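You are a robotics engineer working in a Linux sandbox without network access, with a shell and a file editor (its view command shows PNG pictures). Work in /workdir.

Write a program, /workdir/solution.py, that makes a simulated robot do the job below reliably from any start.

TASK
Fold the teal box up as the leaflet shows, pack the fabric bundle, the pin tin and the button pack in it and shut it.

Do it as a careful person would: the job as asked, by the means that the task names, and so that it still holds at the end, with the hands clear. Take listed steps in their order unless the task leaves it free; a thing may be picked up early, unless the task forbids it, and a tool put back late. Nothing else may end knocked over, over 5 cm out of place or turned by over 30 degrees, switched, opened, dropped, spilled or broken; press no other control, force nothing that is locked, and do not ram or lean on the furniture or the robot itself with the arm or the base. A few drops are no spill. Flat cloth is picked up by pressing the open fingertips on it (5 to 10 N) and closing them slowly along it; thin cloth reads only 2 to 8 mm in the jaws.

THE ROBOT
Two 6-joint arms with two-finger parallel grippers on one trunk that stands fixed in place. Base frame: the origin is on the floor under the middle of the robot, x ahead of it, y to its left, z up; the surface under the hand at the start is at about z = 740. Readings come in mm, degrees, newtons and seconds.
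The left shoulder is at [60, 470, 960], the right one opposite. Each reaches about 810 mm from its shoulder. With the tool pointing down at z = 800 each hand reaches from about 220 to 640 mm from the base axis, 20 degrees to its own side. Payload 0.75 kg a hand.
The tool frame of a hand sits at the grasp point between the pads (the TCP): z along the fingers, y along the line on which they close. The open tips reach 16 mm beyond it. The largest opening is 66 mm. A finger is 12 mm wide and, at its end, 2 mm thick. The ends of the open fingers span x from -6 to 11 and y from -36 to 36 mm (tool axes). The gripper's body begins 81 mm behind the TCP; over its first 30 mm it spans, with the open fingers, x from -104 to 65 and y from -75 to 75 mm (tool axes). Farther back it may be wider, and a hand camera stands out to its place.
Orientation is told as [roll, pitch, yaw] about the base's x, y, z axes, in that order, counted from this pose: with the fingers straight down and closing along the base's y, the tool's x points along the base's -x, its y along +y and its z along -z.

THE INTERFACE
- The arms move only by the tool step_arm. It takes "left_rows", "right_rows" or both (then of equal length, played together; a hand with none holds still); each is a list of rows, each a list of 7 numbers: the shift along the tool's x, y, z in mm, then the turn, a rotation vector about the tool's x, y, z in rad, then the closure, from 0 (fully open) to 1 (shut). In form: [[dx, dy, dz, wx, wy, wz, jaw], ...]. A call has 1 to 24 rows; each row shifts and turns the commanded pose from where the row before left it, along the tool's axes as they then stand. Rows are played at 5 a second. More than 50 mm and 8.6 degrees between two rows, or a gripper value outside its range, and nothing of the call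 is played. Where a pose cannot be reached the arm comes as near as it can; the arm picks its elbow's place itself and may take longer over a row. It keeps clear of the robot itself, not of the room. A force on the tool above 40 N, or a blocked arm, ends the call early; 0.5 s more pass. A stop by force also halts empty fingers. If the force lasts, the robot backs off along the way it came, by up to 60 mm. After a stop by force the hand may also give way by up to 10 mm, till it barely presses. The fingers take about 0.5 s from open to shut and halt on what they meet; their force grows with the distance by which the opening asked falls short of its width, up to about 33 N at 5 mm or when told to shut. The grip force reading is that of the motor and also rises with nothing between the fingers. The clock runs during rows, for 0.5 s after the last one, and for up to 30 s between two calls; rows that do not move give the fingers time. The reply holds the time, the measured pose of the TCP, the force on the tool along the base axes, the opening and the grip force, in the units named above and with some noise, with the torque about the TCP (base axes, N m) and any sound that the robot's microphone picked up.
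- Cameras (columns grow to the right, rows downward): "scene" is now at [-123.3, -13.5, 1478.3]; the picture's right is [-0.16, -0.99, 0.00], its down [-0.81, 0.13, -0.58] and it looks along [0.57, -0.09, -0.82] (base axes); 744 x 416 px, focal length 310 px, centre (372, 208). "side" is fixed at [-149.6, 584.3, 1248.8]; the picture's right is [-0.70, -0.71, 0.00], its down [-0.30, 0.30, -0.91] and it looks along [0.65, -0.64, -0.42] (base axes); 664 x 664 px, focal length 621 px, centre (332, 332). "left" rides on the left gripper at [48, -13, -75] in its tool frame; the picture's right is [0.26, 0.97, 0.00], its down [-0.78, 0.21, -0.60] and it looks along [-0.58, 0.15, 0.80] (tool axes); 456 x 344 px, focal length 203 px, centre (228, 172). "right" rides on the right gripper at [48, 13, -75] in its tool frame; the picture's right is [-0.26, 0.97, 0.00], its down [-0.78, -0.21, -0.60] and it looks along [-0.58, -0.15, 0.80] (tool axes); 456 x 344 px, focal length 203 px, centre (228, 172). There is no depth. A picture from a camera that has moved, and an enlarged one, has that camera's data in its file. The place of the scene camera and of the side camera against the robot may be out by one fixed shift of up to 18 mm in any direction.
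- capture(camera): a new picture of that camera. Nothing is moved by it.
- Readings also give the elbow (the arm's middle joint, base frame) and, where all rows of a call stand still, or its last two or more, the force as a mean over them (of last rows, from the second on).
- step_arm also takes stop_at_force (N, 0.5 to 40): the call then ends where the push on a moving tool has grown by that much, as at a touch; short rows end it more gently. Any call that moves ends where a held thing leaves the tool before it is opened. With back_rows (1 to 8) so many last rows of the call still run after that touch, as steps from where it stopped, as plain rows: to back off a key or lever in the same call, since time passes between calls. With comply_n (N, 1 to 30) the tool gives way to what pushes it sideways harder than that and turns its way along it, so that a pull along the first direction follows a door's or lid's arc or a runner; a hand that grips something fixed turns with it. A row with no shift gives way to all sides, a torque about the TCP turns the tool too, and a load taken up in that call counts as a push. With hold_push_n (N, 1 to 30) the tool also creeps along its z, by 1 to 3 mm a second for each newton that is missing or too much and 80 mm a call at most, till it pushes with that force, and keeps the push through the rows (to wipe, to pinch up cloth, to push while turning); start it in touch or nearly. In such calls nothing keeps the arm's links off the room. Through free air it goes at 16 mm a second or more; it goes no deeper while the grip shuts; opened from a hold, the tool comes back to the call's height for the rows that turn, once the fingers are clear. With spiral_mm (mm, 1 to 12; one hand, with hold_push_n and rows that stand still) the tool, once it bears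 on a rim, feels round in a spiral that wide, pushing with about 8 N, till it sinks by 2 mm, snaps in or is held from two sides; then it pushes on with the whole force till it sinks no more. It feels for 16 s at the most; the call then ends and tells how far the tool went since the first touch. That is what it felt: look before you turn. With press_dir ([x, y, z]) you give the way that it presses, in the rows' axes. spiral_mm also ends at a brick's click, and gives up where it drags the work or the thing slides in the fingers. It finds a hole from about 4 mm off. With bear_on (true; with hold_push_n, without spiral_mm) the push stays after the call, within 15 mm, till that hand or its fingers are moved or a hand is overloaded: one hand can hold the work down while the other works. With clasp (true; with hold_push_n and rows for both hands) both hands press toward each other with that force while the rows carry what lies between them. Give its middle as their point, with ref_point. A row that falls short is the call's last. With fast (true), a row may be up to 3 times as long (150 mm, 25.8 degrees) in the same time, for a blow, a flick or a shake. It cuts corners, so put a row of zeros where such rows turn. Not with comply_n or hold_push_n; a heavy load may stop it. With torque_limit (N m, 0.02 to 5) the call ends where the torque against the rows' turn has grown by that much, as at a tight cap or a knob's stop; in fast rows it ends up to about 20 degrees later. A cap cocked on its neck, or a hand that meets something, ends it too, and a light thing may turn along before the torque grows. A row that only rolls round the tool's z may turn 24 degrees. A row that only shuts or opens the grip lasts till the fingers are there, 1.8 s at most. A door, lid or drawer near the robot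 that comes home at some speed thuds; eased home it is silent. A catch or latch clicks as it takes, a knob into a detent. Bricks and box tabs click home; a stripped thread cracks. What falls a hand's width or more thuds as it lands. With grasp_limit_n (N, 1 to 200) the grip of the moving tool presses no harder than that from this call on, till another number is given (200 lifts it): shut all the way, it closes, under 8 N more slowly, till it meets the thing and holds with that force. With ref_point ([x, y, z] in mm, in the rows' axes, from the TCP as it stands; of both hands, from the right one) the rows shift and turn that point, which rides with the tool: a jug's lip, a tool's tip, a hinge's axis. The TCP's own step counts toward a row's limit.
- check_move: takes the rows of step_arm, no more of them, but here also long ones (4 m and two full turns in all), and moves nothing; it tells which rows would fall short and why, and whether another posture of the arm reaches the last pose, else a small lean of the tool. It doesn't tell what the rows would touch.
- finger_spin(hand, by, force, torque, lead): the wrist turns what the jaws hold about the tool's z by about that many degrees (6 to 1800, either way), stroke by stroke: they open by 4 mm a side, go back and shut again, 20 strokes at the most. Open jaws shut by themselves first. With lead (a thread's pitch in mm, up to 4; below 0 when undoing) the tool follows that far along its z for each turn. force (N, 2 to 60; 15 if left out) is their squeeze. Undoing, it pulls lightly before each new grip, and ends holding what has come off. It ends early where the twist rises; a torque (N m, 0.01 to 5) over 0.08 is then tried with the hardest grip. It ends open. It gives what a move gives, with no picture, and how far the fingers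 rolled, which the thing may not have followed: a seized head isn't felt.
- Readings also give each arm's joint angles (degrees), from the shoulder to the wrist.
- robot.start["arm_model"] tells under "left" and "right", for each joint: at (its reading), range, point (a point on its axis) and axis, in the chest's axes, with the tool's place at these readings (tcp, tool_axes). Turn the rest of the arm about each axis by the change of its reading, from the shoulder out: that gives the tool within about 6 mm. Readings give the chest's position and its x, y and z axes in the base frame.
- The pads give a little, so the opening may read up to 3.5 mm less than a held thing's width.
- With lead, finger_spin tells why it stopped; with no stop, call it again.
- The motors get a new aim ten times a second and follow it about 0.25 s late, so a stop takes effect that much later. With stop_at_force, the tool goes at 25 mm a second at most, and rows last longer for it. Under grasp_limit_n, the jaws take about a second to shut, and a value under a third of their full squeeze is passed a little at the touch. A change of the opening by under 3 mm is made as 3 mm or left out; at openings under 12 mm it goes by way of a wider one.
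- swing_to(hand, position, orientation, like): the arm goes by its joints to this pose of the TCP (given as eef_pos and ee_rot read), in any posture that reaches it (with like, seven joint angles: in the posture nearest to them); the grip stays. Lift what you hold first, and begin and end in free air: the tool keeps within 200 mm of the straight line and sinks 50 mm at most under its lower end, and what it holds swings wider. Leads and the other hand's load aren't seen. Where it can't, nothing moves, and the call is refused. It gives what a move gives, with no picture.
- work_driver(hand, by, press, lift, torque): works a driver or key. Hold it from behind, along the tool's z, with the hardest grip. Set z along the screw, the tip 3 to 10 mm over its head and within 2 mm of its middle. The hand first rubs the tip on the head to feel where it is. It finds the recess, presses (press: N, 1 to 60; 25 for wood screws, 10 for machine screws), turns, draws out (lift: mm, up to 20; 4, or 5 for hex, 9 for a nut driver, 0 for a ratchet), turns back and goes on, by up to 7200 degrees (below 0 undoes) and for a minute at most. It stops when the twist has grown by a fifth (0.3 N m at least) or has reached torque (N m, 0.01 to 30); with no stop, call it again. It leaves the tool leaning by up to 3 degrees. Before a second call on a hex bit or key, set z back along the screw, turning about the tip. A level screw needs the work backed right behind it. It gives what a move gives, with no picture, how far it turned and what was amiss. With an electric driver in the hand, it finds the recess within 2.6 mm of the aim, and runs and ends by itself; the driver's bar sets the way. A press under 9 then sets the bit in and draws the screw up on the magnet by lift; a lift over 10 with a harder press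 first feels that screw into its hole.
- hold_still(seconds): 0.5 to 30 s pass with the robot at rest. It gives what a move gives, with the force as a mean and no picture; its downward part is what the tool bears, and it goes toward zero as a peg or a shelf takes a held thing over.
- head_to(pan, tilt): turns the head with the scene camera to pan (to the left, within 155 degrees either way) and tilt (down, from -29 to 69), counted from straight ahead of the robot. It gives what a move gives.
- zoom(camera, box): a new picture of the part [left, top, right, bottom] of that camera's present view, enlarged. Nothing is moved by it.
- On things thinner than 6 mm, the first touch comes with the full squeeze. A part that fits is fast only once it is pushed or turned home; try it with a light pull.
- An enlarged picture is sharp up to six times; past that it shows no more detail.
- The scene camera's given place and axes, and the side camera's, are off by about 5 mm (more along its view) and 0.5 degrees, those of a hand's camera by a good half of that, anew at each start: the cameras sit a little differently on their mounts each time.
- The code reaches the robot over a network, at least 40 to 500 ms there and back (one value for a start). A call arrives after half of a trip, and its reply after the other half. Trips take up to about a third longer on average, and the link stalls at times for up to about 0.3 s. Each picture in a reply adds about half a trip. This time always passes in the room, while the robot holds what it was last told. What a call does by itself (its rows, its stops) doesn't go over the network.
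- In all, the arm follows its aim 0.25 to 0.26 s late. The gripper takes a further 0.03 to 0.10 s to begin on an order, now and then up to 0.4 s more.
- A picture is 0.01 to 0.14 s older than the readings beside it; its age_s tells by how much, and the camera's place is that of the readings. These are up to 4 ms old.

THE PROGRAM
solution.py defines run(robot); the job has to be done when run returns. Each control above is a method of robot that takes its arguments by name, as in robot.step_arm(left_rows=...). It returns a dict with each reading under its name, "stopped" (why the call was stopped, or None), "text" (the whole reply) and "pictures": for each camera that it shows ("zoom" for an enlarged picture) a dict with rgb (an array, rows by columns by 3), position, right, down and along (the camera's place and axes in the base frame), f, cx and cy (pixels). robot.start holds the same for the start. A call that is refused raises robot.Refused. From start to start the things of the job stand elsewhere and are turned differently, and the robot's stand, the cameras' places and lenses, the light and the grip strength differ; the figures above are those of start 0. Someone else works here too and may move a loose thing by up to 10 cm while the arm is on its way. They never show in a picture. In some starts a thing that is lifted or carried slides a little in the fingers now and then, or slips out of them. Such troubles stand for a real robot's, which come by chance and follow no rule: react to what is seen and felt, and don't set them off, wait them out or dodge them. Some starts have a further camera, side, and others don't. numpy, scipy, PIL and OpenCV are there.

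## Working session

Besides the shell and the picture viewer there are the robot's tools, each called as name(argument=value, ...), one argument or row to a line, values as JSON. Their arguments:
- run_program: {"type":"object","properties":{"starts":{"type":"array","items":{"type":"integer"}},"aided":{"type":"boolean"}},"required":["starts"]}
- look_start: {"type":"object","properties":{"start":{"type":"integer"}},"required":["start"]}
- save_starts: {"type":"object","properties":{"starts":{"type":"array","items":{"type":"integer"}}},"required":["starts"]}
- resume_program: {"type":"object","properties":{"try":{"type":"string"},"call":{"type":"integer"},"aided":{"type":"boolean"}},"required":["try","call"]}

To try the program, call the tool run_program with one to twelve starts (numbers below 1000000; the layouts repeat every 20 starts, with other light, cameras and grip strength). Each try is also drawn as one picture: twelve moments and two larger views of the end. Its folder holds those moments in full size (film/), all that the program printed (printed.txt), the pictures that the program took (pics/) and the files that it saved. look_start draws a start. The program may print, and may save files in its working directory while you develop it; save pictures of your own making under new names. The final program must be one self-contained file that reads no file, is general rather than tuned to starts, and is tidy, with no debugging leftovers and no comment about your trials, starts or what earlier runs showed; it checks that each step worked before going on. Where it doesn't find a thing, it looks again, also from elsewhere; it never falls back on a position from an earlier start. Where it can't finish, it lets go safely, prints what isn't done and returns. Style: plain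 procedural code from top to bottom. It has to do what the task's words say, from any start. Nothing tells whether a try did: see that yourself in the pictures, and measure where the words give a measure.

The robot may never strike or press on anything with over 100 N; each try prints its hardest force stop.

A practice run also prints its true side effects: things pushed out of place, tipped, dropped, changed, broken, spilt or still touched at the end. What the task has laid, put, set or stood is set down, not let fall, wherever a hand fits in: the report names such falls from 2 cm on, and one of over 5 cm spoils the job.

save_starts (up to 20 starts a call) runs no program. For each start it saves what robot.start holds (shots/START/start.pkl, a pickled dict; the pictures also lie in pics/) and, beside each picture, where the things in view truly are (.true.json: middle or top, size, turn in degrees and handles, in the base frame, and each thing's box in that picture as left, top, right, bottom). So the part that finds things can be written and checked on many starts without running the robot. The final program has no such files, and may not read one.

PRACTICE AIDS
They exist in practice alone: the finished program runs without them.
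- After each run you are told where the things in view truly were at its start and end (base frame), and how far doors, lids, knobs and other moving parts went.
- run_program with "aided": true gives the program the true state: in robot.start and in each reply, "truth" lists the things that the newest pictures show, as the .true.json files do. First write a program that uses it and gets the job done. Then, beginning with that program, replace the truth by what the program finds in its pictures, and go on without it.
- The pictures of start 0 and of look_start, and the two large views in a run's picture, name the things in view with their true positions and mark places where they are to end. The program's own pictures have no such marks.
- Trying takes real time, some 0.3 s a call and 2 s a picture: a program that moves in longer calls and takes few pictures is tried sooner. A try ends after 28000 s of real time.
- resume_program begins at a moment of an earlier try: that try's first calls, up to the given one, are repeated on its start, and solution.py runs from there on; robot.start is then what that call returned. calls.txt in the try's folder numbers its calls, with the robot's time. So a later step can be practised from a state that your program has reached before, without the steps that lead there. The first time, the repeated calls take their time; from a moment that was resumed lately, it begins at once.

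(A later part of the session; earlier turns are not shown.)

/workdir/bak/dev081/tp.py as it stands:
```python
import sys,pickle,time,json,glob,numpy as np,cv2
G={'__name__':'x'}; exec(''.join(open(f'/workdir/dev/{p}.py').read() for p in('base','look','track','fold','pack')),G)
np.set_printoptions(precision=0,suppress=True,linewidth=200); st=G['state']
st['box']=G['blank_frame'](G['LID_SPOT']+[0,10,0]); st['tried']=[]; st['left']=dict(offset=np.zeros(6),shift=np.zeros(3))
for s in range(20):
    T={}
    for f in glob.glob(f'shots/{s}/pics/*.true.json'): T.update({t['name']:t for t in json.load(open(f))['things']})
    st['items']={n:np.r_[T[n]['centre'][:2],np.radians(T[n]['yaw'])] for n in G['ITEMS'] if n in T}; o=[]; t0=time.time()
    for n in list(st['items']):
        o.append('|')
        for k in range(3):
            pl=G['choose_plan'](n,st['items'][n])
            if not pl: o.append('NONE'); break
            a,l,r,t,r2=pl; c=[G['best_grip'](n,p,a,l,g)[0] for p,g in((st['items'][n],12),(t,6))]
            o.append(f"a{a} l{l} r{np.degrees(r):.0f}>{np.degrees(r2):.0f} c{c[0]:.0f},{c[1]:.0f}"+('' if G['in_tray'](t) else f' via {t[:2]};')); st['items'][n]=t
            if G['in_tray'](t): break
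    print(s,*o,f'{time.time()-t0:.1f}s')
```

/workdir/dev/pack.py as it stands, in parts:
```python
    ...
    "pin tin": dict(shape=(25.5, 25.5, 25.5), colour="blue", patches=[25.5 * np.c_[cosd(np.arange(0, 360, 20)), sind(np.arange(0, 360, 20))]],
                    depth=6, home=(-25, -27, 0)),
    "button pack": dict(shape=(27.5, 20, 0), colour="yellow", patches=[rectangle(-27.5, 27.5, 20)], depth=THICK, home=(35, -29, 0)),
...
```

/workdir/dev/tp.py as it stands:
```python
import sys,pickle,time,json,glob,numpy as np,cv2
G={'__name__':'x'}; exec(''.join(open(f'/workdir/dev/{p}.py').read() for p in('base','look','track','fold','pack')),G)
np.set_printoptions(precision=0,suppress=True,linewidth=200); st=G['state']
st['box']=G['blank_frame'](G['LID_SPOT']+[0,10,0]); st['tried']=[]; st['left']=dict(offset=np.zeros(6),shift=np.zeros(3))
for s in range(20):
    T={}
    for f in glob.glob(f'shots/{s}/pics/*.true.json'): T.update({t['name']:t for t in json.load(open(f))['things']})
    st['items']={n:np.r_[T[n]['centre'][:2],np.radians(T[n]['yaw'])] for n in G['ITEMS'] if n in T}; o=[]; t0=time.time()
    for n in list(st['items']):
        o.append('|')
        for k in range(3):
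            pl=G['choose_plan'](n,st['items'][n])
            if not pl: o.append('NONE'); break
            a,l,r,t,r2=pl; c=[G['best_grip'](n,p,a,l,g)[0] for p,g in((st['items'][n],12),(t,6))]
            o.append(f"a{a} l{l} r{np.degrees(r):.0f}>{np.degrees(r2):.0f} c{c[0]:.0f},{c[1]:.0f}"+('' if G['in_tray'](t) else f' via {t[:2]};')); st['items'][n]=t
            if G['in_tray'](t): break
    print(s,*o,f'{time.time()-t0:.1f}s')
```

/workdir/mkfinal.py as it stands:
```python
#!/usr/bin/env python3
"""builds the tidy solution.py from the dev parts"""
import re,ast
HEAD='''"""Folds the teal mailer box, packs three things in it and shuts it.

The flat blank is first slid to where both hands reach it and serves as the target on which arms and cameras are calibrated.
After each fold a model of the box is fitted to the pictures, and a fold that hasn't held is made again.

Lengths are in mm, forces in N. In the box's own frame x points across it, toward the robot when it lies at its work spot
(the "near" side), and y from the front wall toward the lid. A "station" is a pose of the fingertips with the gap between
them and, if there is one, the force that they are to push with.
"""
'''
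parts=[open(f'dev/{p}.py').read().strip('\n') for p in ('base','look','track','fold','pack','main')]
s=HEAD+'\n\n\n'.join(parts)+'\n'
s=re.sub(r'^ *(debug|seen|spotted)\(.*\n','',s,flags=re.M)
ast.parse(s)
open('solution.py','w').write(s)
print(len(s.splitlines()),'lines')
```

```bash
cd /workdir && python3 dev/tp.py > /tmp/a.txt; sed -i 's/home=(-25, -27, 0)/home=(-26, -33, 0)/' dev/pack.py && python3 dev/tp.py > /tmp/b.txt; cat /tmp/a.txt; echo; cat /tmp/b.txt; timeout 500 python3 dev/tp2.py
```

```text
0 | a0 l-10 r-58>56 c3,26 | a0 l-20 r5>-39 c9,31 | a1 l-20 r-9>-34 c14,34 0.0s
1 | a0 l-10 r79>56 c3,26 | a0 l0 r-6>-39 c0,16 | a1 l-36 r32>-12 c8,7 via [391. 270.]; a0 l0 r78>56 c1,16 0.1s
2 | a0 l-10 r-20>56 c2,26 | a0 l0 r-11>-39 c0,16 | a0 l-10 r-33>56 c3,21 0.1s
3 | a0 l-10 r-54>56 c3,26 | a0 l0 r-4>-39 c0,16 | a0 l0 r-29>56 c1,16 0.1s
4 | a0 l-10 r-101>56 c4,26 | a0 l0 r13>-39 c0,16 | a0 l0 r-60>56 c1,16 0.1s
5 | a0 l10 r-1>-124 c2,27 | a0 l0 r-14>-39 c0,16 | a0 l0 r89>56 c2,16 0.1s
6 | a0 l-10 r48>56 c3,26 | a0 l0 r-8>-39 c0,16 | a0 l0 r-67>56 c1,16 0.1s
7 | a0 l10 r21>-124 c2,27 | a0 l0 r-8>-39 c0,16 | a0 l0 r-78>56 c1,16 0.1s
8 | a0 l-10 r-122>56 c4,26 | a0 l0 r-11>-39 c0,16 | a0 l0 r-2>56 c0,16 0.1s
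9 | a0 l-10 r-73>56 c3,26 | a0 l10 r10>-69 c2,17 | a1 l-36 r27>-12 c8,7 via [391. 270.]; a0 l0 r78>56 c1,16 0.1s
10 | a0 l-10 r41>56 c3,26 | a0 l0 r-12>-39 c0,16 | a0 l0 r-75>56 c1,16 0.1s
11 | a0 l36 r-21>-12 c10,7 via [391. 270.]; a0 l-10 r-12>56 c2,26 | a0 l0 r7>-39 c0,16 | a0 l0 r-81>56 c1,16 0.1s
12 | a0 l-10 r-67>56 c3,26 | a0 l-10 r-10>111 c2,18 | a0 l0 r-56>56 c1,16 0.1s
13 | a0 l-10 r-68>56 c3,26 | a0 l0 r-7>-39 c0,16 | a0 l0 r78>56 c1,16 0.1s
14 | a0 l-10 r70>56 c3,26 | a0 l0 r11>-39 c0,16 | a0 l0 r6>56 c0,16 0.1s
15 | a0 l10 r54>-124 c3,27 | a0 l0 r-10>-39 c0,16 | a0 l0 r76>56 c1,16 0.1s
16 | a0 l10 r-7>-124 c2,27 | a0 l0 r-3>-39 c0,16 | a0 l0 r44>56 c1,16 0.1s
17 | a0 l-10 r-80>56 c3,26 | a0 l0 r13>-39 c0,16 | a0 l0 r-51>56 c1,16 0.1s
18 | a0 l-10 r54>56 c3,26 | a0 l0 r9>-39 c0,16 | a0 l-10 r2>56 c2,21 0.1s
19 | a0 l-10 r-37>56 c3,26 | a0 l0 r11>-39 c0,16 | a0 l0 r-50>56 c1,16 0.1s

0 | a0 l-10 r-58>56 c3,26 | a0 l-20 r5>110 c9,16 | a1 l-20 r-9>-34 c14,34 0.0s
1 | a0 l-10 r79>56 c3,26 | a0 l0 r-6>-40 c0,16 | a1 l-36 r32>-12 c8,7 via [391. 270.]; a0 l0 r78>56 c1,16 0.1s
2 | a0 l-10 r-20>56 c2,26 | a0 l0 r-11>-40 c0,16 | a0 l-10 r-33>56 c3,21 0.1s
3 | a0 l-10 r-54>56 c3,26 | a0 l0 r-4>-40 c0,16 | a0 l0 r-29>56 c1,16 0.1s
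4 | a0 l-10 r-101>56 c4,26 | a0 l0 r13>-40 c0,16 | a0 l0 r-60>56 c1,16 0.1s
5 | a0 l10 r-1>-124 c2,27 | a0 l0 r-14>-40 c0,16 | a0 l0 r89>56 c2,16 0.1s
6 | a0 l-10 r48>56 c3,26 | a0 l0 r-8>-40 c0,16 | a0 l0 r-67>56 c1,16 0.1s
7 | a0 l10 r21>-124 c2,27 | a0 l0 r-8>-40 c0,16 | a0 l0 r-78>56 c1,16 0.1s
8 | a0 l-10 r-122>56 c4,26 | a0 l0 r-11>-40 c0,16 | a0 l0 r-2>56 c0,16 0.1s
9 | a0 l-10 r-73>56 c3,26 | a0 l20 r10>-70 c4,15 | a1 l-36 r27>-12 c8,7 via [391. 270.]; a0 l0 r78>56 c1,16 0.1s
10 | a0 l-10 r41>56 c3,26 | a0 l0 r-12>-40 c0,16 | a0 l0 r-75>56 c1,16 0.1s
11 | a0 l36 r-21>-12 c10,7 via [391. 270.]; a0 l-10 r-12>56 c2,26 | a0 l0 r7>-40 c0,16 | a0 l0 r-81>56 c1,16 0.1s
12 | a0 l-10 r-67>56 c3,26 | a0 l-20 r-10>110 c4,16 | a0 l0 r-56>56 c1,16 0.1s
13 | a0 l-10 r-68>56 c3,26 | a0 l0 r-7>-40 c0,16 | a0 l0 r78>56 c1,16 0.1s
14 | a0 l-10 r70>56 c3,26 | a0 l0 r11>-40 c0,16 | a0 l0 r6>56 c0,16 0.1s
15 | a0 l10 r54>-124 c3,27 | a0 l0 r-10>-40 c0,16 | a0 l0 r76>56 c1,16 0.1s
16 | a0 l10 r-7>-124 c2,27 | a0 l0 r-3>-40 c0,16 | a0 l0 r44>56 c1,16 0.1s
17 | a0 l-10 r-80>56 c3,26 | a0 l0 r13>-40 c0,16 | a0 l0 r-51>56 c1,16 0.1s
18 | a0 l-10 r54>56 c3,26 | a0 l0 r9>-40 c0,16 | a0 l-10 r2>56 c2,21 0.1s
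19 | a0 l-10 r-37>56 c3,26 | a0 l0 r11>-40 c0,16 | a0 l0 r-50>56 c1,16 0.1s
Counter({'via1': 49, '9 button pack [720. 230. 112.] NONE at 0': 1, '11 fabric bundle [228. 330. 113.] NONE at 0': 1, '11 fabric bundle [237. 287. 113.] NONE at 0': 1})
```

```bash
cd /workdir && python3 mkfinal.py && diff solution.py bak/final081.py; cp solution.py bak/final082.py; cp -r dev bak/dev082; python3 -m pyflakes solution.py 2>&1 | head
```

```text
1919 lines
1600c1600
<                     depth=6, home=(-26, -33, 0)),
---
>                     depth=6, home=(-25, -27, 0)),
python3.13: No module named pyflakes
```

run_program(
  starts=[130,131,132,133,134,135,136,137,138,139,140,149],
)

```text
start 130: the program ran to its end; ended at 1077 s after 543 calls; force stops 0; side effects: none; picture: runs/082_start130/film.png
truly, at the start (base frame, mm): teal box middle [433.0, -26.0, 741.0], turned 162.0 degrees; fabric bundle middle [372.0, 343.0, 749.0], turned 19.0 degrees; teal box inside top [433.0, -28.0, 743.0], turned 162.0 degrees; pin tin middle [413.0, 245.0, 749.0], turned 135.0 degrees; button pack middle [573.0, 306.0, 749.0], turned -93.0 degrees; teal box right side middle [331.0, 6.0, 741.0], turned to -0.0 degrees (shut 90.0, open 0.0); teal box right front ear middle [365.0, 114.0, 741.0], turned to -0.0 degrees (shut 90.0, open 0.0); teal box right back ear middle [298.0, -100.0, 741.0], turned to 0.0 degrees (shut 90.0, open 0.0); teal box front wall middle [467.0, 81.0, 741.0], turned to -0.0 degrees (shut 90.0, open 0.0); teal box back wall middle [400.0, -133.0, 741.0], turned to -0.0 degrees (shut 90.0, open 0.0); teal box wall top middle [476.0, 109.0, 741.0], turned to -0.0 degrees (shut 90.0, open 0.0); teal box inner wall middle [485.0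, 136.0, 741.0], turned to -0.0 degrees (shut 90.0, open 0.0); teal box left side middle [536.0, -58.0, 741.0], turned to -0.0 degrees (shut 90.0, open 0.0); teal box left front ear middle [569.0, 49.0, 741.0], turned to -0.0 degrees (shut 90.0, open 0.0); teal box left back ear middle [502.0, -165.0, 741.0], turned to 0.0 degrees (shut 90.0, open 0.0); teal box right lid wing middle [274.0, -209.0, 741.0], turned to 0.0 degrees (shut 90.0, open 0.0)
truly, at the end (base frame, mm): teal box middle [402.0, 32.0, 741.0], turned -176.0 degrees; fabric bundle middle [403.0, 1.0, 752.0], turned 4.0 degrees; teal box inside top [402.0, 31.0, 743.0], turned -176.0 degrees; pin tin middle [428.0, 66.0, 752.0], turned 67.0 degrees; button pack middle [367.0, 57.0, 752.0], turned 4.0 degrees; folded yellow t-shirt middle [468.0, -653.0, 771.0], turned -89.0 degrees; folded yellow t-shirt middle [466.0, -650.0, 750.0], turned -91.0 degrees; teal box wall top middle [396.0, 116.0, 793.0], turned to 85.5 degrees (shut 90.0, open 0.0); teal box front wall middle [396.0, 119.0, 767.0], turned to 89.5 degrees (shut 90.0, open 0.0); teal box right front ear middle [344.0, 112.0, 767.0], turned to 89.6 degrees (shut 90.0, open 0.0); teal box inner wall middle [396.0, 112.0, 768.0], turned to 93.6 degrees (shut 90.0, open 0.0); teal box lid flap middle [397.0, 107.0, 772.0], turned to 87.5 degrees (shut 90.0, open 0.0); teal box left front ear middle [448.0, 119.0, 767.0], turned to 89.6 degrees (shut 90.0, open 0.0); teal box lid middle [403.0, 25.0, 793.0], turned to 92.1 degrees (shut 90.0, open 0.0); teal box right lid wing middle [326.0, 23.0, 773.0], turned to 91.9 degrees (shut 90.0, open 0.0); teal box right side middle [321.0, 26.0, 767.0], turned to 89.5 degrees (shut 90.0, open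 0.0)
truly, parts that move: teal box right side turns from 90 (shut) to 0 (open) degrees: -0 at the start, -0 to 143.8 on the way, 89.5 at the end; teal box right front ear turns from 90 (shut) to 0 (open) degrees: -0 at the start, -21.2 to 145.4 on the way, 89.6 at the end; teal box right back ear turns from 90 (shut) to 0 (open) degrees: 0 at the start, -21.2 to 141.2 on the way, 89.4 at the end; teal box front wall turns from 90 (shut) to 0 (open) degrees: -0 at the start, -0 to 90.6 on the way, 89.5 at the end; teal box back wall turns from 90 (shut) to 0 (open) degrees: -0 at the start, -2 to 90.5 on the way, 87.5 at the end; teal box wall top turns from 90 (shut) to 0 (open) degrees: -0 at the start, -0 to 96.1 on the way, 85.5 at the end; teal box inner wall turns from 90 (shut) to 0 (open) degrees: -0 at the start, -0 to 107.3 on the way, 93.6 at the end; teal box left side turns from 90 (shut) to 0 (open) degrees: -0 at the start, -0 to 137.6 on the way, 89 at the end
Done: find the flat box.
Done: fold up the sides.
Done: fold in the ears.
Done: fold and latch the front wall.
Done: fold the back wall, the wings and the flap.
A step failed and is taken up again: the button pack is no longer under the fingers
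Done: pack the three things.
Done: shut the lid.

start 131: the program ran to its end; ended at 1126 s after 599 calls; force stops 0; side effects: none; picture: runs/082_start131/film.png
truly, at the start (base frame, mm): teal box middle [427.0, -24.0, 741.0], turned -169.0 degrees; fabric bundle middle [235.0, 382.0, 749.0], turned 132.0 degrees; teal box inside top [428.0, -25.0, 743.0], turned -169.0 degrees; pin tin middle [441.0, 397.0, 749.0], turned -34.0 degrees; button pack middle [334.0, 428.0, 749.0], turned -90.0 degrees; teal box right front ear middle [301.0, 67.0, 741.0], turned to -0.0 degrees (shut 90.0, open 0.0); teal box right side middle [322.0, -44.0, 741.0], turned to -0.0 degrees (shut 90.0, open 0.0); teal box front wall middle [406.0, 87.0, 741.0], turned to -0.0 degrees (shut 90.0, open 0.0); teal box wall top middle [401.0, 115.0, 741.0], turned to -0.0 degrees (shut 90.0, open 0.0); teal box inner wall middle [395.0, 143.0, 741.0], turned to -0.0 degrees (shut 90.0, open 0.0); teal box right back ear middle [343.0, -154.0, 741.0], turned to 0.0 degrees (shut 90.0, open 0.0); teal box back wall middle [449.0, -134.0, 741.0], turned to -0.0 degrees (shut 90.0, open 0.0); teal box left front ear middle [511.0, 107.0, 741.0], turned to -0.0 degrees (shut 90.0, open 0.0); teal box left side middle [533.0, -3.0, 741.0], turned to -0.0 degrees (shut 90.0, open 0.0); teal box left back ear middle [554.0, -113.0, 741.0], turned to 0.0 degrees (shut 90.0, open 0.0); teal box right lid wing middle [374.0, -260.0, 741.0], turned to 0.0 degrees (shut 90.0, open 0.0)
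truly, at the end (base frame, mm): teal box middle [401.0, 26.0, 741.0], turned -177.0 degrees; fabric bundle middle [404.0, -5.0, 752.0], turned 3.0 degrees; teal box inside top [401.0, 24.0, 743.0], turned -177.0 degrees; pin tin middle [423.0, 59.0, 752.0], turned -109.0 degrees; button pack middle [366.0, 55.0, 752.0], turned 3.0 degrees; folded yellow t-shirt middle [368.0, -603.0, 771.0], turned -89.0 degrees; folded yellow t-shirt middle [366.0, -600.0, 750.0], turned -91.0 degrees; teal box wall top middle [397.0, 109.0, 793.0], turned to 81.9 degrees (shut 90.0, open 0.0); teal box front wall middle [397.0, 112.0, 767.0], turned to 89.5 degrees (shut 90.0, open 0.0); teal box right front ear middle [344.0, 106.0, 767.0], turned to 89.6 degrees (shut 90.0, open 0.0); teal box inner wall middle [397.0, 105.0, 768.0], turned to 97.2 degrees (shut 90.0, open 0.0); teal box lid flap middle [397.0, 101.0, 769.0], turned to 86.5 degrees (shut 90.0, open 0.0); teal box left front ear middle [449.0, 112.0, 767.0], turned to 89.6 degrees (shut 90.0, open 0.0); teal box lid middle [401.0, 19.0, 791.0], turned to 93.3 degrees (shut 90.0, open 0.0); teal box right side middle [319.0, 22.0, 767.0], turned to 89.6 degrees (shut 90.0, open 0.0); teal box right lid wing middle [325.0, 18.0, 771.0], turned to 91.8 degrees (shut 90.0, open 0.0)
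truly, parts that move: teal box right front ear turns from 90 (shut) to 0 (open) degrees: -0 at the start, -22.1 to 147.3 on the way, 89.6 at the end; teal box right side turns from 90 (shut) to 0 (open) degrees: -0 at the start, -0 to 144.1 on the way, 89.6 at the end; teal box front wall turns from 90 (shut) to 0 (open) degrees: -0 at the start, -0 to 90.7 on the way, 89.5 at the end; teal box wall top turns from 90 (shut) to 0 (open) degrees: -0 at the start, -0 to 96 on the way, 81.9 at the end; teal box inner wall turns from 90 (shut) to 0 (open) degrees: -0 at the start, -0 to 107.5 on the way, 97.2 at the end; teal box right back ear turns from 90 (shut) to 0 (open) degrees: 0 at the start, -22.1 to 146 on the way, 89.4 at the end; teal box back wall turns from 90 (shut) to 0 (open) degrees: -0 at the start, -2 to 90.5 on the way, 87.6 at the end; teal box left front ear turns from 90 (shut) to 0 (open) degrees: -0 at the start, -5.1 to 134.2 on the way, 89.6 at the end
Done: find the flat box.
Done: fold up the sides.
Done: fold in the ears.
Done: fold and latch the front wall.
Done: fold the back wall, the wings and the flap.
A step failed and is taken up again: stopped in row 8 (left hand): the held thing left the tool; the commanded pose is now the measured one
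Done: pack the three things.
Done: shut the lid.

start 132: the program ran to its end; ended at 1359 s after 637 calls; force stops 0; side effects: none; picture: runs/082_start132/film.png
truly, at the start (base frame, mm): teal box middle [497.0, -67.0, 741.0], turned -157.0 degrees; fabric bundle middle [342.0, 267.0, 749.0], turned -103.0 degrees; teal box inside top [497.0, -69.0, 743.0], turned -157.0 degrees; pin tin middle [607.0, 272.0, 749.0], turned -60.0 degrees; button pack middle [503.0, 304.0, 749.0], turned 103.0 degrees; teal box right front ear middle [354.0, -6.0, 741.0], turned to -0.0 degrees (shut 90.0, open 0.0); teal box inner wall middle [429.0, 88.0, 741.0], turned to -0.0 degrees (shut 90.0, open 0.0); teal box right side middle [398.0, -110.0, 741.0], turned to -0.0 degrees (shut 90.0, open 0.0); teal box wall top middle [441.0, 62.0, 741.0], turned to -0.0 degrees (shut 90.0, open 0.0); teal box front wall middle [452.0, 36.0, 741.0], turned to -0.0 degrees (shut 90.0, open 0.0); teal box right back ear middle [443.0, -212.0, 741.0], turned to 0.0 degrees (shut 90.0, open 0.0); teal box left front ear middle [550.0, 78.0, 741.0], turned to -0.0 degrees (shut 90.0, open 0.0); teal box back wall middle [541.0, -170.0, 741.0], turned to -0.0 degrees (shut 90.0, open 0.0); teal box left side middle [595.0, -25.0, 741.0], turned to -0.0 degrees (shut 90.0, open 0.0); teal box right lid wing middle [496.0, -310.0, 741.0], turned to 0.0 degrees (shut 90.0, open 0.0); teal box left back ear middle [639.0, -127.0, 741.0], turned to 0.0 degrees (shut 90.0, open 0.0)
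truly, at the end (base frame, mm): teal box middle [396.0, 42.0, 741.0], turned -176.0 degrees; fabric bundle middle [397.0, 10.0, 752.0], turned 5.0 degrees; teal box inside top [396.0, 40.0, 743.0], turned -176.0 degrees; pin tin middle [419.0, 76.0, 752.0], turned 23.0 degrees; button pack middle [357.0, 68.0, 752.0], turned -176.0 degrees; folded yellow t-shirt middle [468.0, -653.0, 771.0], turned -89.0 degrees; folded yellow t-shirt middle [466.0, -650.0, 750.0], turned -91.0 degrees; teal box wall top middle [390.0, 125.0, 793.0], turned to 84.2 degrees (shut 90.0, open 0.0); teal box front wall middle [390.0, 128.0, 767.0], turned to 89.5 degrees (shut 90.0, open 0.0); teal box lid flap middle [391.0, 117.0, 778.0], turned to 88.9 degrees (shut 90.0, open 0.0); teal box inner wall middle [390.0, 121.0, 768.0], turned to 95.0 degrees (shut 90.0, open 0.0); teal box right front ear middle [338.0, 121.0, 767.0], turned to 89.6 degrees (shut 90.0, open 0.0); teal box left front ear middle [442.0, 129.0, 767.0], turned to 89.6 degrees (shut 90.0, open 0.0); teal box lid middle [397.0, 34.0, 796.0], turned to 90.4 degrees (shut 90.0, open 0.0); teal box right lid wing middle [321.0, 33.0, 776.0], turned to 94.2 degrees (shut 90.0, open 0.0); teal box left lid wing middle [472.0, 44.0, 776.0], turned to 93.2 degrees (shut 90.0, open 0.0)
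truly, parts that move: teal box right front ear turns from 90 (shut) to 0 (open) degrees: -0 at the start, -20.5 to 146.2 on the way, 89.6 at the end; teal box inner wall turns from 90 (shut) to 0 (open) degrees: -0 at the start, -0 to 107.5 on the way, 95 at the end; teal box right side turns from 90 (shut) to 0 (open) degrees: -0 at the start, -0 to 143.5 on the way, 88.9 at the end; teal box wall top turns from 90 (shut) to 0 (open) degrees: -0 at the start, -0 to 96.1 on the way, 84.2 at the end; teal box front wall turns from 90 (shut) to 0 (open) degrees: -0 at the start, -0 to 90.6 on the way, 89.5 at the end; teal box right back ear turns from 90 (shut) to 0 (open) degrees: 0 at the start, -20.5 to 143 on the way, 89.4 at the end; teal box left front ear turns from 90 (shut) to 0 (open) degrees: -0 at the start, -1.7 to 139.4 on the way, 89.6 at the end; teal box back wall turns from 90 (shut) to 0 (open) degrees: -0 at the start, -2 to 90.5 on the way, 87.4 at the end
Done: find the flat box.
Done: fold up the sides.
Done: fold in the ears.
Done: fold and latch the front wall.
A step failed and is taken up again: the far wing isn't between the fingers
Done: fold the back wall, the wings and the flap.
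A step failed and is taken up again: the pin tin is no longer under the fingers
Done: pack the three things.
Done: shut the lid.

start 133: the program ran to its end; ended at 1070 s after 516 calls; force stops 0; side effects: none; picture: runs/082_start133/film.png
truly, at the start (base frame, mm): teal box middle [395.0, -23.0, 741.0], turned 175.0 degrees; fabric bundle middle [391.0, 321.0, 749.0], turned -92.0 degrees; teal box inside top [394.0, -24.0, 743.0], turned 175.0 degrees; pin tin middle [488.0, 309.0, 749.0], turned 62.0 degrees; button pack middle [312.0, 246.0, 749.0], turned 36.0 degrees; teal box back wall middle [385.0, -135.0, 741.0], turned to -0.0 degrees (shut 90.0, open 0.0); teal box right side middle [288.0, -13.0, 741.0], turned to -0.0 degrees (shut 90.0, open 0.0); teal box right back ear middle [278.0, -125.0, 741.0], turned to 0.0 degrees (shut 90.0, open 0.0); teal box left side middle [501.0, -32.0, 741.0], turned to -0.0 degrees (shut 90.0, open 0.0); teal box front wall middle [405.0, 89.0, 741.0], turned to -0.0 degrees (shut 90.0, open 0.0); teal box left back ear middle [491.0, -144.0, 741.0], turned to 0.0 degrees (shut 90.0, open 0.0); teal box right front ear middle [298.0, 99.0, 741.0], turned to -0.0 degrees (shut 90.0, open 0.0); teal box lid middle [375.0, -241.0, 741.0], turned to 0.0 degrees (shut 90.0, open 0.0); teal box wall top middle [407.0, 118.0, 741.0], turned to -0.0 degrees (shut 90.0, open 0.0); teal box right lid wing middle [278.0, -236.0, 741.0], turned to 0.0 degrees (shut 90.0, open 0.0); teal box left front ear middle [511.0, 80.0, 741.0], turned to -0.0 degrees (shut 90.0, open 0.0)
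truly, at the end (base frame, mm): teal box middle [400.0, 27.0, 741.0], turned -177.0 degrees; fabric bundle middle [402.0, -5.0, 752.0], turned 2.0 degrees; teal box inside top [400.0, 25.0, 743.0], turned -177.0 degrees; pin tin middle [424.0, 59.0, 752.0], turned -5.0 degrees; button pack middle [363.0, 55.0, 752.0], turned 2.0 degrees; folded yellow t-shirt middle [368.0, -653.0, 771.0], turned -89.0 degrees; folded yellow t-shirt middle [366.0, -650.0, 750.0], turned -91.0 degrees; teal box wall top middle [396.0, 110.0, 793.0], turned to 81.1 degrees (shut 90.0, open 0.0); teal box front wall middle [396.0, 114.0, 767.0], turned to 89.5 degrees (shut 90.0, open 0.0); teal box right front ear middle [344.0, 108.0, 767.0], turned to 89.6 degrees (shut 90.0, open 0.0); teal box inner wall middle [397.0, 106.0, 768.0], turned to 98.0 degrees (shut 90.0, open 0.0); teal box left front ear middle [449.0, 113.0, 767.0], turned to 89.6 degrees (shut 90.0, open 0.0); teal box lid flap middle [397.0, 102.0, 767.0], turned to 85.9 degrees (shut 90.0, open 0.0); thread cone middle [645.0, 615.0, 771.0], turned -90.0 degrees; teal box lid middle [400.0, 20.0, 790.0], turned to 93.9 degrees (shut 90.0, open 0.0); teal box right side middle [319.0, 23.0, 767.0], turned to 89.6 degrees (shut 90.0, open 0.0)
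truly, parts that move: teal box back wall turns from 90 (shut) to 0 (open) degrees: -0 at the start, -2.2 to 90.5 on the way, 87.6 at the end; teal box right side turns from 90 (shut) to 0 (open) degrees: -0 at the start, -0 to 144.4 on the way, 89.6 at the end; teal box right back ear turns from 90 (shut) to 0 (open) degrees: 0 at the start, -23 to 142.4 on the way, 89.4 at the end; teal box left side turns from 90 (shut) to 0 (open) degrees: -0 at the start, -0 to 134.7 on the way, 88.8 at the end; teal box front wall turns from 90 (shut) to 0 (open) degrees: -0 at the start, -0 to 90.7 on the way, 89.5 at the end; teal box left back ear turns from 90 (shut) to 0 (open) degrees: 0 at the start, -1 to 143.4 on the way, 89.4 at the end; teal box right front ear turns from 90 (shut) to 0 (open) degrees: -0 at the start, -23 to 146.1 on the way, 89.6 at the end; teal box lid turns from 90 (shut) to 0 (open) degrees: 0 at the start, -1 to 93.9 on the way, 93.9 at the end
Done: find the flat box.
Done: fold up the sides.
Done: fold in the ears.
Done: fold and latch the front wall.
Done: fold the back wall, the wings and the flap.
Done: pack the three things.
Done: shut the lid.

start 134: the program ran to its end; ended at 1074 s after 540 calls; force stops 0; side effects: none; picture: runs/082_start134/film.png
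truly, at the start (base frame, mm): teal box middle [391.0, -64.0, 741.0], turned -154.0 degrees; fabric bundle middle [299.0, 333.0, 749.0], turned 40.0 degrees; teal box inside top [392.0, -66.0, 743.0], turned -154.0 degrees; pin tin middle [445.0, 225.0, 749.0], turned 39.0 degrees; button pack middle [551.0, 261.0, 749.0], turned -17.0 degrees; teal box right side middle [294.0, -111.0, 741.0], turned to -0.0 degrees (shut 90.0, open 0.0); teal box front wall middle [342.0, 37.0, 741.0], turned to -0.0 degrees (shut 90.0, open 0.0); teal box right front ear middle [245.0, -10.0, 741.0], turned to -0.0 degrees (shut 90.0, open 0.0); teal box right back ear middle [343.0, -211.0, 741.0], turned to 0.0 degrees (shut 90.0, open 0.0); teal box back wall middle [440.0, -165.0, 741.0], turned to -0.0 degrees (shut 90.0, open 0.0); teal box wall top middle [329.0, 63.0, 741.0], turned to -0.0 degrees (shut 90.0, open 0.0); teal box left side middle [487.0, -17.0, 741.0], turned to -0.0 degrees (shut 90.0, open 0.0); teal box inner wall middle [317.0, 89.0, 741.0], turned to -0.0 degrees (shut 90.0, open 0.0); teal box left front ear middle [438.0, 84.0, 741.0], turned to -0.0 degrees (shut 90.0, open 0.0); teal box left back ear middle [536.0, -118.0, 741.0], turned to 0.0 degrees (shut 90.0, open 0.0); teal box lid middle [486.0, -261.0, 741.0], turned to 0.0 degrees (shut 90.0, open 0.0)
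truly, at the end (base frame, mm): teal box middle [404.0, 29.0, 741.0], turned -176.0 degrees; fabric bundle middle [405.0, -1.0, 752.0], turned 5.0 degrees; teal box inside top [404.0, 27.0, 743.0], turned -176.0 degrees; pin tin middle [425.0, 69.0, 752.0], turned -4.0 degrees; button pack middle [368.0, 56.0, 752.0], turned 4.0 degrees; folded yellow t-shirt middle [368.0, -653.0, 771.0], turned -89.0 degrees; folded yellow t-shirt middle [366.0, -650.0, 750.0], turned -91.0 degrees; teal box wall top middle [398.0, 112.0, 793.0], turned to 79.9 degrees (shut 90.0, open 0.0); teal box front wall middle [398.0, 115.0, 767.0], turned to 89.5 degrees (shut 90.0, open 0.0); teal box inner wall middle [398.0, 108.0, 769.0], turned to 99.1 degrees (shut 90.0, open 0.0); teal box right front ear middle [346.0, 108.0, 767.0], turned to 89.6 degrees (shut 90.0, open 0.0); teal box left front ear middle [450.0, 116.0, 767.0], turned to 89.6 degrees (shut 90.0, open 0.0); teal box lid flap middle [398.0, 104.0, 769.0], turned to 86.5 degrees (shut 90.0, open 0.0); thread cone middle [645.0, 615.0, 771.0], turned -90.0 degrees; teal box lid middle [404.0, 22.0, 791.0], turned to 93.3 degrees (shut 90.0, open 0.0); teal box right side middle [322.0, 23.0, 767.0], turned to 89.6 degrees (shut 90.0, open 0.0)
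truly, parts that move: teal box right side turns from 90 (shut) to 0 (open) degrees: -0 at the start, -0 to 141.6 on the way, 89.6 at the end; teal box front wall turns from 90 (shut) to 0 (open) degrees: -0 at the start, -0 to 90.7 on the way, 89.5 at the end; teal box right front ear turns from 90 (shut) to 0 (open) degrees: -0 at the start, -14.6 to 145.5 on the way, 89.6 at the end; teal box right back ear turns from 90 (shut) to 0 (open) degrees: 0 at the start, -14.5 to 142.6 on the way, 89.4 at the end; teal box back wall turns from 90 (shut) to 0 (open) degrees: -0 at the start, -2 to 90.5 on the way, 87.6 at the end; teal box wall top turns from 90 (shut) to 0 (open) degrees: -0 at the start, -0.1 to 96.1 on the way, 79.9 at the end; teal box left side turns from 90 (shut) to 0 (open) degrees: -0 at the start, -0 to 134.3 on the way, 88.7 at the end; teal box inner wall turns from 90 (shut) to 0 (open) degrees: -0 at the start, -0 to 110.2 on the way, 99.1 at the end
Done: find the flat box.
Done: fold up the sides.
Done: fold in the ears.
Done: fold and latch the front wall.
Done: fold the back wall, the wings and the flap.
Done: pack the three things.
Done: shut the lid.

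start 135: the program ran to its end; ended at 1118 s after 586 calls; force stops 0; side effects: none; picture: runs/082_start135/film.png
truly, at the start (base frame, mm): teal box middle [367.0, -85.0, 741.0], turned -141.0 degrees; fabric bundle middle [269.0, 271.0, 749.0], turned 10.0 degrees; teal box inside top [368.0, -86.0, 743.0], turned -141.0 degrees; pin tin middle [457.0, 249.0, 749.0], turned -9.0 degrees; button pack middle [550.0, 303.0, 749.0], turned 57.0 degrees; teal box front wall middle [297.0, 3.0, 741.0], turned to -0.0 degrees (shut 90.0, open 0.0); teal box right front ear middle [213.0, -64.0, 741.0], turned to -0.0 degrees (shut 90.0, open 0.0); teal box right side middle [284.0, -152.0, 741.0], turned to -0.0 degrees (shut 90.0, open 0.0); teal box wall top middle [279.0, 25.0, 741.0], turned to -0.0 degrees (shut 90.0, open 0.0); teal box left front ear middle [380.0, 70.0, 741.0], turned to -0.0 degrees (shut 90.0, open 0.0); teal box inner wall middle [261.0, 48.0, 741.0], turned to -0.0 degrees (shut 90.0, open 0.0); teal box left side middle [451.0, -17.0, 741.0], turned to -0.0 degrees (shut 90.0, open 0.0); teal box back wall middle [437.0, -172.0, 741.0], turned to -0.0 degrees (shut 90.0, open 0.0); teal box right back ear middle [354.0, -239.0, 741.0], turned to 0.0 degrees (shut 90.0, open 0.0); teal box left back ear middle [521.0, -105.0, 741.0], turned to 0.0 degrees (shut 90.0, open 0.0); yellow t-shirt middle [765.0, 239.0, 768.0], its own corners (two of the hem, then the upper outer ends) [[702.0, 257.0, 742.0], [731.0, 170.0, 742.0], [761.0, 143.0, 741.0], [721.0, 321.0, 741.0]], the middle of its top edge [865.0, 218.0, 742.0], 20% lying open
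truly, at the end (base frame, mm): teal box middle [402.0, 38.0, 741.0], turned -178.0 degrees; fabric bundle middle [404.0, 9.0, 752.0], turned -178.0 degrees; teal box inside top [402.0, 36.0, 743.0], turned -178.0 degrees; pin tin middle [428.0, 70.0, 752.0], turned -71.0 degrees; button pack middle [367.0, 67.0, 752.0], turned 2.0 degrees; folded yellow t-shirt middle [368.0, -653.0, 771.0], turned -89.0 degrees; folded yellow t-shirt middle [366.0, -650.0, 750.0], turned -91.0 degrees; teal box wall top middle [399.0, 121.0, 793.0], turned to 81.2 degrees (shut 90.0, open 0.0); teal box front wall middle [399.0, 124.0, 767.0], turned to 89.5 degrees (shut 90.0, open 0.0); teal box right front ear middle [347.0, 119.0, 767.0], turned to 89.6 degrees (shut 90.0, open 0.0); teal box inner wall middle [399.0, 117.0, 768.0], turned to 97.9 degrees (shut 90.0, open 0.0); teal box lid flap middle [399.0, 113.0, 774.0], turned to 88.0 degrees (shut 90.0, open 0.0); teal box left front ear middle [452.0, 123.0, 767.0], turned to 89.6 degrees (shut 90.0, open 0.0); teal box lid middle [403.0, 30.0, 794.0], turned to 91.6 degrees (shut 90.0, open 0.0); thread cone middle [645.0, 615.0, 771.0], turned -90.0 degrees; teal box right lid wing middle [326.0, 31.0, 774.0], turned to 91.6 degrees (shut 90.0, open 0.0)
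truly, parts that move: teal box front wall turns from 90 (shut) to 0 (open) degrees: -0 at the start, -0.1 to 90.6 on the way, 89.5 at the end; teal box right front ear turns from 90 (shut) to 0 (open) degrees: -0 at the start, -21.1 to 147.8 on the way, 89.6 at the end; teal box right side turns from 90 (shut) to 0 (open) degrees: -0 at the start, -0 to 143.7 on the way, 88.7 at the end; teal box wall top turns from 90 (shut) to 0 (open) degrees: -0 at the start, -0.1 to 96.6 on the way, 81.2 at the end; teal box left front ear turns from 90 (shut) to 0 (open) degrees: -0 at the start, -0.4 to 142 on the way, 89.6 at the end; teal box inner wall turns from 90 (shut) to 0 (open) degrees: -0 at the start, -0 to 108.9 on the way, 97.9 at the end; teal box left side turns from 90 (shut) to 0 (open) degrees: -0 at the start, -0 to 134.3 on the way, 88.7 at the end; teal box back wall turns from 90 (shut) to 0 (open) degrees: -0 at the start, -2.1 to 90.5 on the way, 87.5 at the end
Done: find the flat box.
Done: fold up the sides.
Done: fold in the ears.
Done: fold and latch the front wall.
Done: fold the back wall, the wings and the flap.
Done: pack the three things.
Done: shut the lid.

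start 136: the program ran to its end; ended at 1222 s after 590 calls; force stops 0; side effects: none; picture: runs/082_start136/film.png
truly, at the start (base frame, mm): teal box middle [452.0, -23.0, 741.0], turned -169.0 degrees; fabric bundle middle [384.0, 347.0, 749.0], turned -28.0 degrees; teal box inside top [453.0, -25.0, 743.0], turned -169.0 degrees; pin tin middle [494.0, 360.0, 749.0], turned 163.0 degrees; button pack middle [549.0, 270.0, 749.0], turned -158.0 degrees; teal box right side middle [347.0, -43.0, 741.0], turned to -0.0 degrees (shut 90.0, open 0.0); teal box right front ear middle [326.0, 68.0, 741.0], turned to -0.0 degrees (shut 90.0, open 0.0); teal box right back ear middle [368.0, -153.0, 741.0], turned to 0.0 degrees (shut 90.0, open 0.0); teal box front wall middle [431.0, 87.0, 741.0], turned to -0.0 degrees (shut 90.0, open 0.0); teal box back wall middle [473.0, -133.0, 741.0], turned to -0.0 degrees (shut 90.0, open 0.0); teal box wall top middle [426.0, 116.0, 741.0], turned to -0.0 degrees (shut 90.0, open 0.0); teal box inner wall middle [421.0, 144.0, 741.0], turned to -0.0 degrees (shut 90.0, open 0.0); teal box left side middle [557.0, -3.0, 741.0], turned to -0.0 degrees (shut 90.0, open 0.0); teal box right lid wing middle [399.0, -260.0, 741.0], turned to 0.0 degrees (shut 90.0, open 0.0); teal box left front ear middle [536.0, 108.0, 741.0], turned to -0.0 degrees (shut 90.0, open 0.0); teal box left back ear middle [578.0, -113.0, 741.0], turned to 0.0 degrees (shut 90.0, open 0.0)
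truly, at the end (base frame, mm): teal box middle [396.0, 32.0, 741.0], turned -177.0 degrees; fabric bundle middle [396.0, 1.0, 752.0], turned 4.0 degrees; teal box inside top [396.0, 30.0, 743.0], turned -177.0 degrees; pin tin middle [420.0, 66.0, 752.0], turned 55.0 degrees; button pack middle [361.0, 56.0, 752.0], turned -176.0 degrees; folded yellow t-shirt middle [468.0, -653.0, 771.0], turned -89.0 degrees; folded yellow t-shirt middle [466.0, -650.0, 750.0], turned -91.0 degrees; teal box wall top middle [392.0, 115.0, 793.0], turned to 80.3 degrees (shut 90.0, open 0.0); teal box front wall middle [391.0, 118.0, 767.0], turned to 89.5 degrees (shut 90.0, open 0.0); teal box inner wall middle [392.0, 111.0, 768.0], turned to 98.8 degrees (shut 90.0, open 0.0); teal box right front ear middle [339.0, 112.0, 767.0], turned to 89.6 degrees (shut 90.0, open 0.0); teal box lid flap middle [392.0, 107.0, 772.0], turned to 87.3 degrees (shut 90.0, open 0.0); teal box left front ear middle [444.0, 118.0, 767.0], turned to 89.6 degrees (shut 90.0, open 0.0); teal box lid middle [397.0, 25.0, 793.0], turned to 92.4 degrees (shut 90.0, open 0.0); teal box right lid wing middle [321.0, 24.0, 773.0], turned to 93.8 degrees (shut 90.0, open 0.0); teal box right side middle [315.0, 27.0, 767.0], turned to 89.5 degrees (shut 90.0, open 0.0)
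truly, parts that move: teal box right side turns from 90 (shut) to 0 (open) degrees: -0 at the start, -0 to 144.7 on the way, 89.5 at the end; teal box right front ear turns from 90 (shut) to 0 (open) degrees: -0 at the start, -23.7 to 149.8 on the way, 89.6 at the end; teal box right back ear turns from 90 (shut) to 0 (open) degrees: 0 at the start, -23.7 to 143.2 on the way, 89.4 at the end; teal box front wall turns from 90 (shut) to 0 (open) degrees: -0 at the start, -0 to 90.5 on the way, 89.5 at the end; teal box back wall turns from 90 (shut) to 0 (open) degrees: -0 at the start, -2.1 to 90.5 on the way, 87.5 at the end; teal box wall top turns from 90 (shut) to 0 (open) degrees: -0 at the start, -0.1 to 95.7 on the way, 80.3 at the end; teal box inner wall turns from 90 (shut) to 0 (open) degrees: -0 at the start, -0 to 109.7 on the way, 98.8 at the end; teal box left side turns from 90 (shut) to 0 (open) degrees: -0 at the start, -0 to 135.2 on the way, 88.7 at the end
Done: find the flat box.
Done: fold up the sides.
Done: fold in the ears.
Done: fold and latch the front wall.
Done: fold the back wall, the wings and the flap.
A step failed and is taken up again: the pin tin is no longer under the fingers
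Done: pack the three things.
Done: shut the lid.

start 137: the program ran to its end; ended at 1115 s after 578 calls; force stops 0; side effects: none; picture: runs/082_start137/film.png
truly, at the start (base frame, mm): teal box middle [386.0, -42.0, 741.0], turned -145.0 degrees; fabric bundle middle [346.0, 365.0, 749.0], turned -100.0 degrees; teal box inside top [387.0, -43.0, 743.0], turned -145.0 degrees; pin tin middle [524.0, 375.0, 749.0], turned 152.0 degrees; button pack middle [502.0, 291.0, 749.0], turned -73.0 degrees; teal box right front ear middle [234.0, -10.0, 741.0], turned to -0.0 degrees (shut 90.0, open 0.0); teal box front wall middle [322.0, 51.0, 741.0], turned to -0.0 degrees (shut 90.0, open 0.0); teal box right side middle [298.0, -103.0, 741.0], turned to 0.0 degrees (shut 90.0, open 0.0); teal box wall top middle [306.0, 74.0, 741.0], turned to -0.0 degrees (shut 90.0, open 0.0); teal box inner wall middle [290.0, 98.0, 741.0], turned to -0.0 degrees (shut 90.0, open 0.0); teal box left front ear middle [410.0, 112.0, 741.0], turned to -0.0 degrees (shut 90.0, open 0.0); teal box left side middle [474.0, 19.0, 741.0], turned to -0.0 degrees (shut 90.0, open 0.0); teal box right back ear middle [362.0, -194.0, 741.0], turned to 0.0 degrees (shut 90.0, open 0.0); teal box back wall middle [450.0, -134.0, 741.0], turned to -0.0 degrees (shut 90.0, open 0.0); teal box left back ear middle [538.0, -73.0, 741.0], turned to 0.0 degrees (shut 90.0, open 0.0); teal box right lid wing middle [433.0, -280.0, 741.0], turned to 0.0 degrees (shut 90.0, open 0.0)
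truly, at the end (base frame, mm): teal box middle [400.0, 29.0, 741.0], turned -178.0 degrees; fabric bundle middle [401.0, -3.0, 752.0], turned 5.0 degrees; teal box inside top [400.0, 27.0, 743.0], turned -178.0 degrees; pin tin middle [422.0, 68.0, 752.0], turned 83.0 degrees; button pack middle [362.0, 55.0, 752.0], turned 1.0 degrees; folded yellow t-shirt middle [418.0, -603.0, 771.0], turned -89.0 degrees; folded yellow t-shirt middle [416.0, -600.0, 750.0], turned -91.0 degrees; teal box wall top middle [397.0, 113.0, 793.0], turned to 80.5 degrees (shut 90.0, open 0.0); teal box front wall middle [397.0, 116.0, 767.0], turned to 89.5 degrees (shut 90.0, open 0.0); teal box right front ear middle [344.0, 111.0, 767.0], turned to 89.6 degrees (shut 90.0, open 0.0); teal box inner wall middle [397.0, 109.0, 768.0], turned to 98.6 degrees (shut 90.0, open 0.0); teal box lid flap middle [397.0, 104.0, 771.0], turned to 87.2 degrees (shut 90.0, open 0.0); teal box left front ear middle [449.0, 114.0, 767.0], turned to 89.6 degrees (shut 90.0, open 0.0); teal box lid middle [400.0, 22.0, 792.0], turned to 92.5 degrees (shut 90.0, open 0.0); teal box right lid wing middle [323.0, 22.0, 773.0], turned to 90.4 degrees (shut 90.0, open 0.0); teal box right side middle [318.0, 26.0, 767.0], turned to 89.6 degrees (shut 90.0, open 0.0)
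truly, parts that move: teal box right front ear turns from 90 (shut) to 0 (open) degrees: -0 at the start, -20.1 to 146.9 on the way, 89.6 at the end; teal box front wall turns from 90 (shut) to 0 (open) degrees: -0 at the start, -0 to 90.8 on the way, 89.5 at the end; teal box right side turns from 90 (shut) to 0 (open) degrees: 0 at the start, 0 to 143.3 on the way, 89.6 at the end; teal box wall top turns from 90 (shut) to 0 (open) degrees: -0 at the start, -0.1 to 95.6 on the way, 80.5 at the end; teal box inner wall turns from 90 (shut) to 0 (open) degrees: -0 at the start, -0 to 108.8 on the way, 98.6 at the end; teal box left front ear turns from 90 (shut) to 0 (open) degrees: -0 at the start, -1.7 to 142.2 on the way, 89.6 at the end; teal box left side turns from 90 (shut) to 0 (open) degrees: -0 at the start, -0 to 135.2 on the way, 88.7 at the end; teal box right back ear turns from 90 (shut) to 0 (open) degrees: 0 at the start, -20 to 146.1 on the way, 89.4 at the end
Done: find the flat box.
Done: fold up the sides.
Done: fold in the ears.
Done: fold and latch the front wall.
Done: fold the back wall, the wings and the flap.
Done: pack the three things.
Done: shut the lid.

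start 138: the program ran to its end; ended at 1004 s after 546 calls; force stops 0; side effects: none; picture: runs/082_start138/film.png
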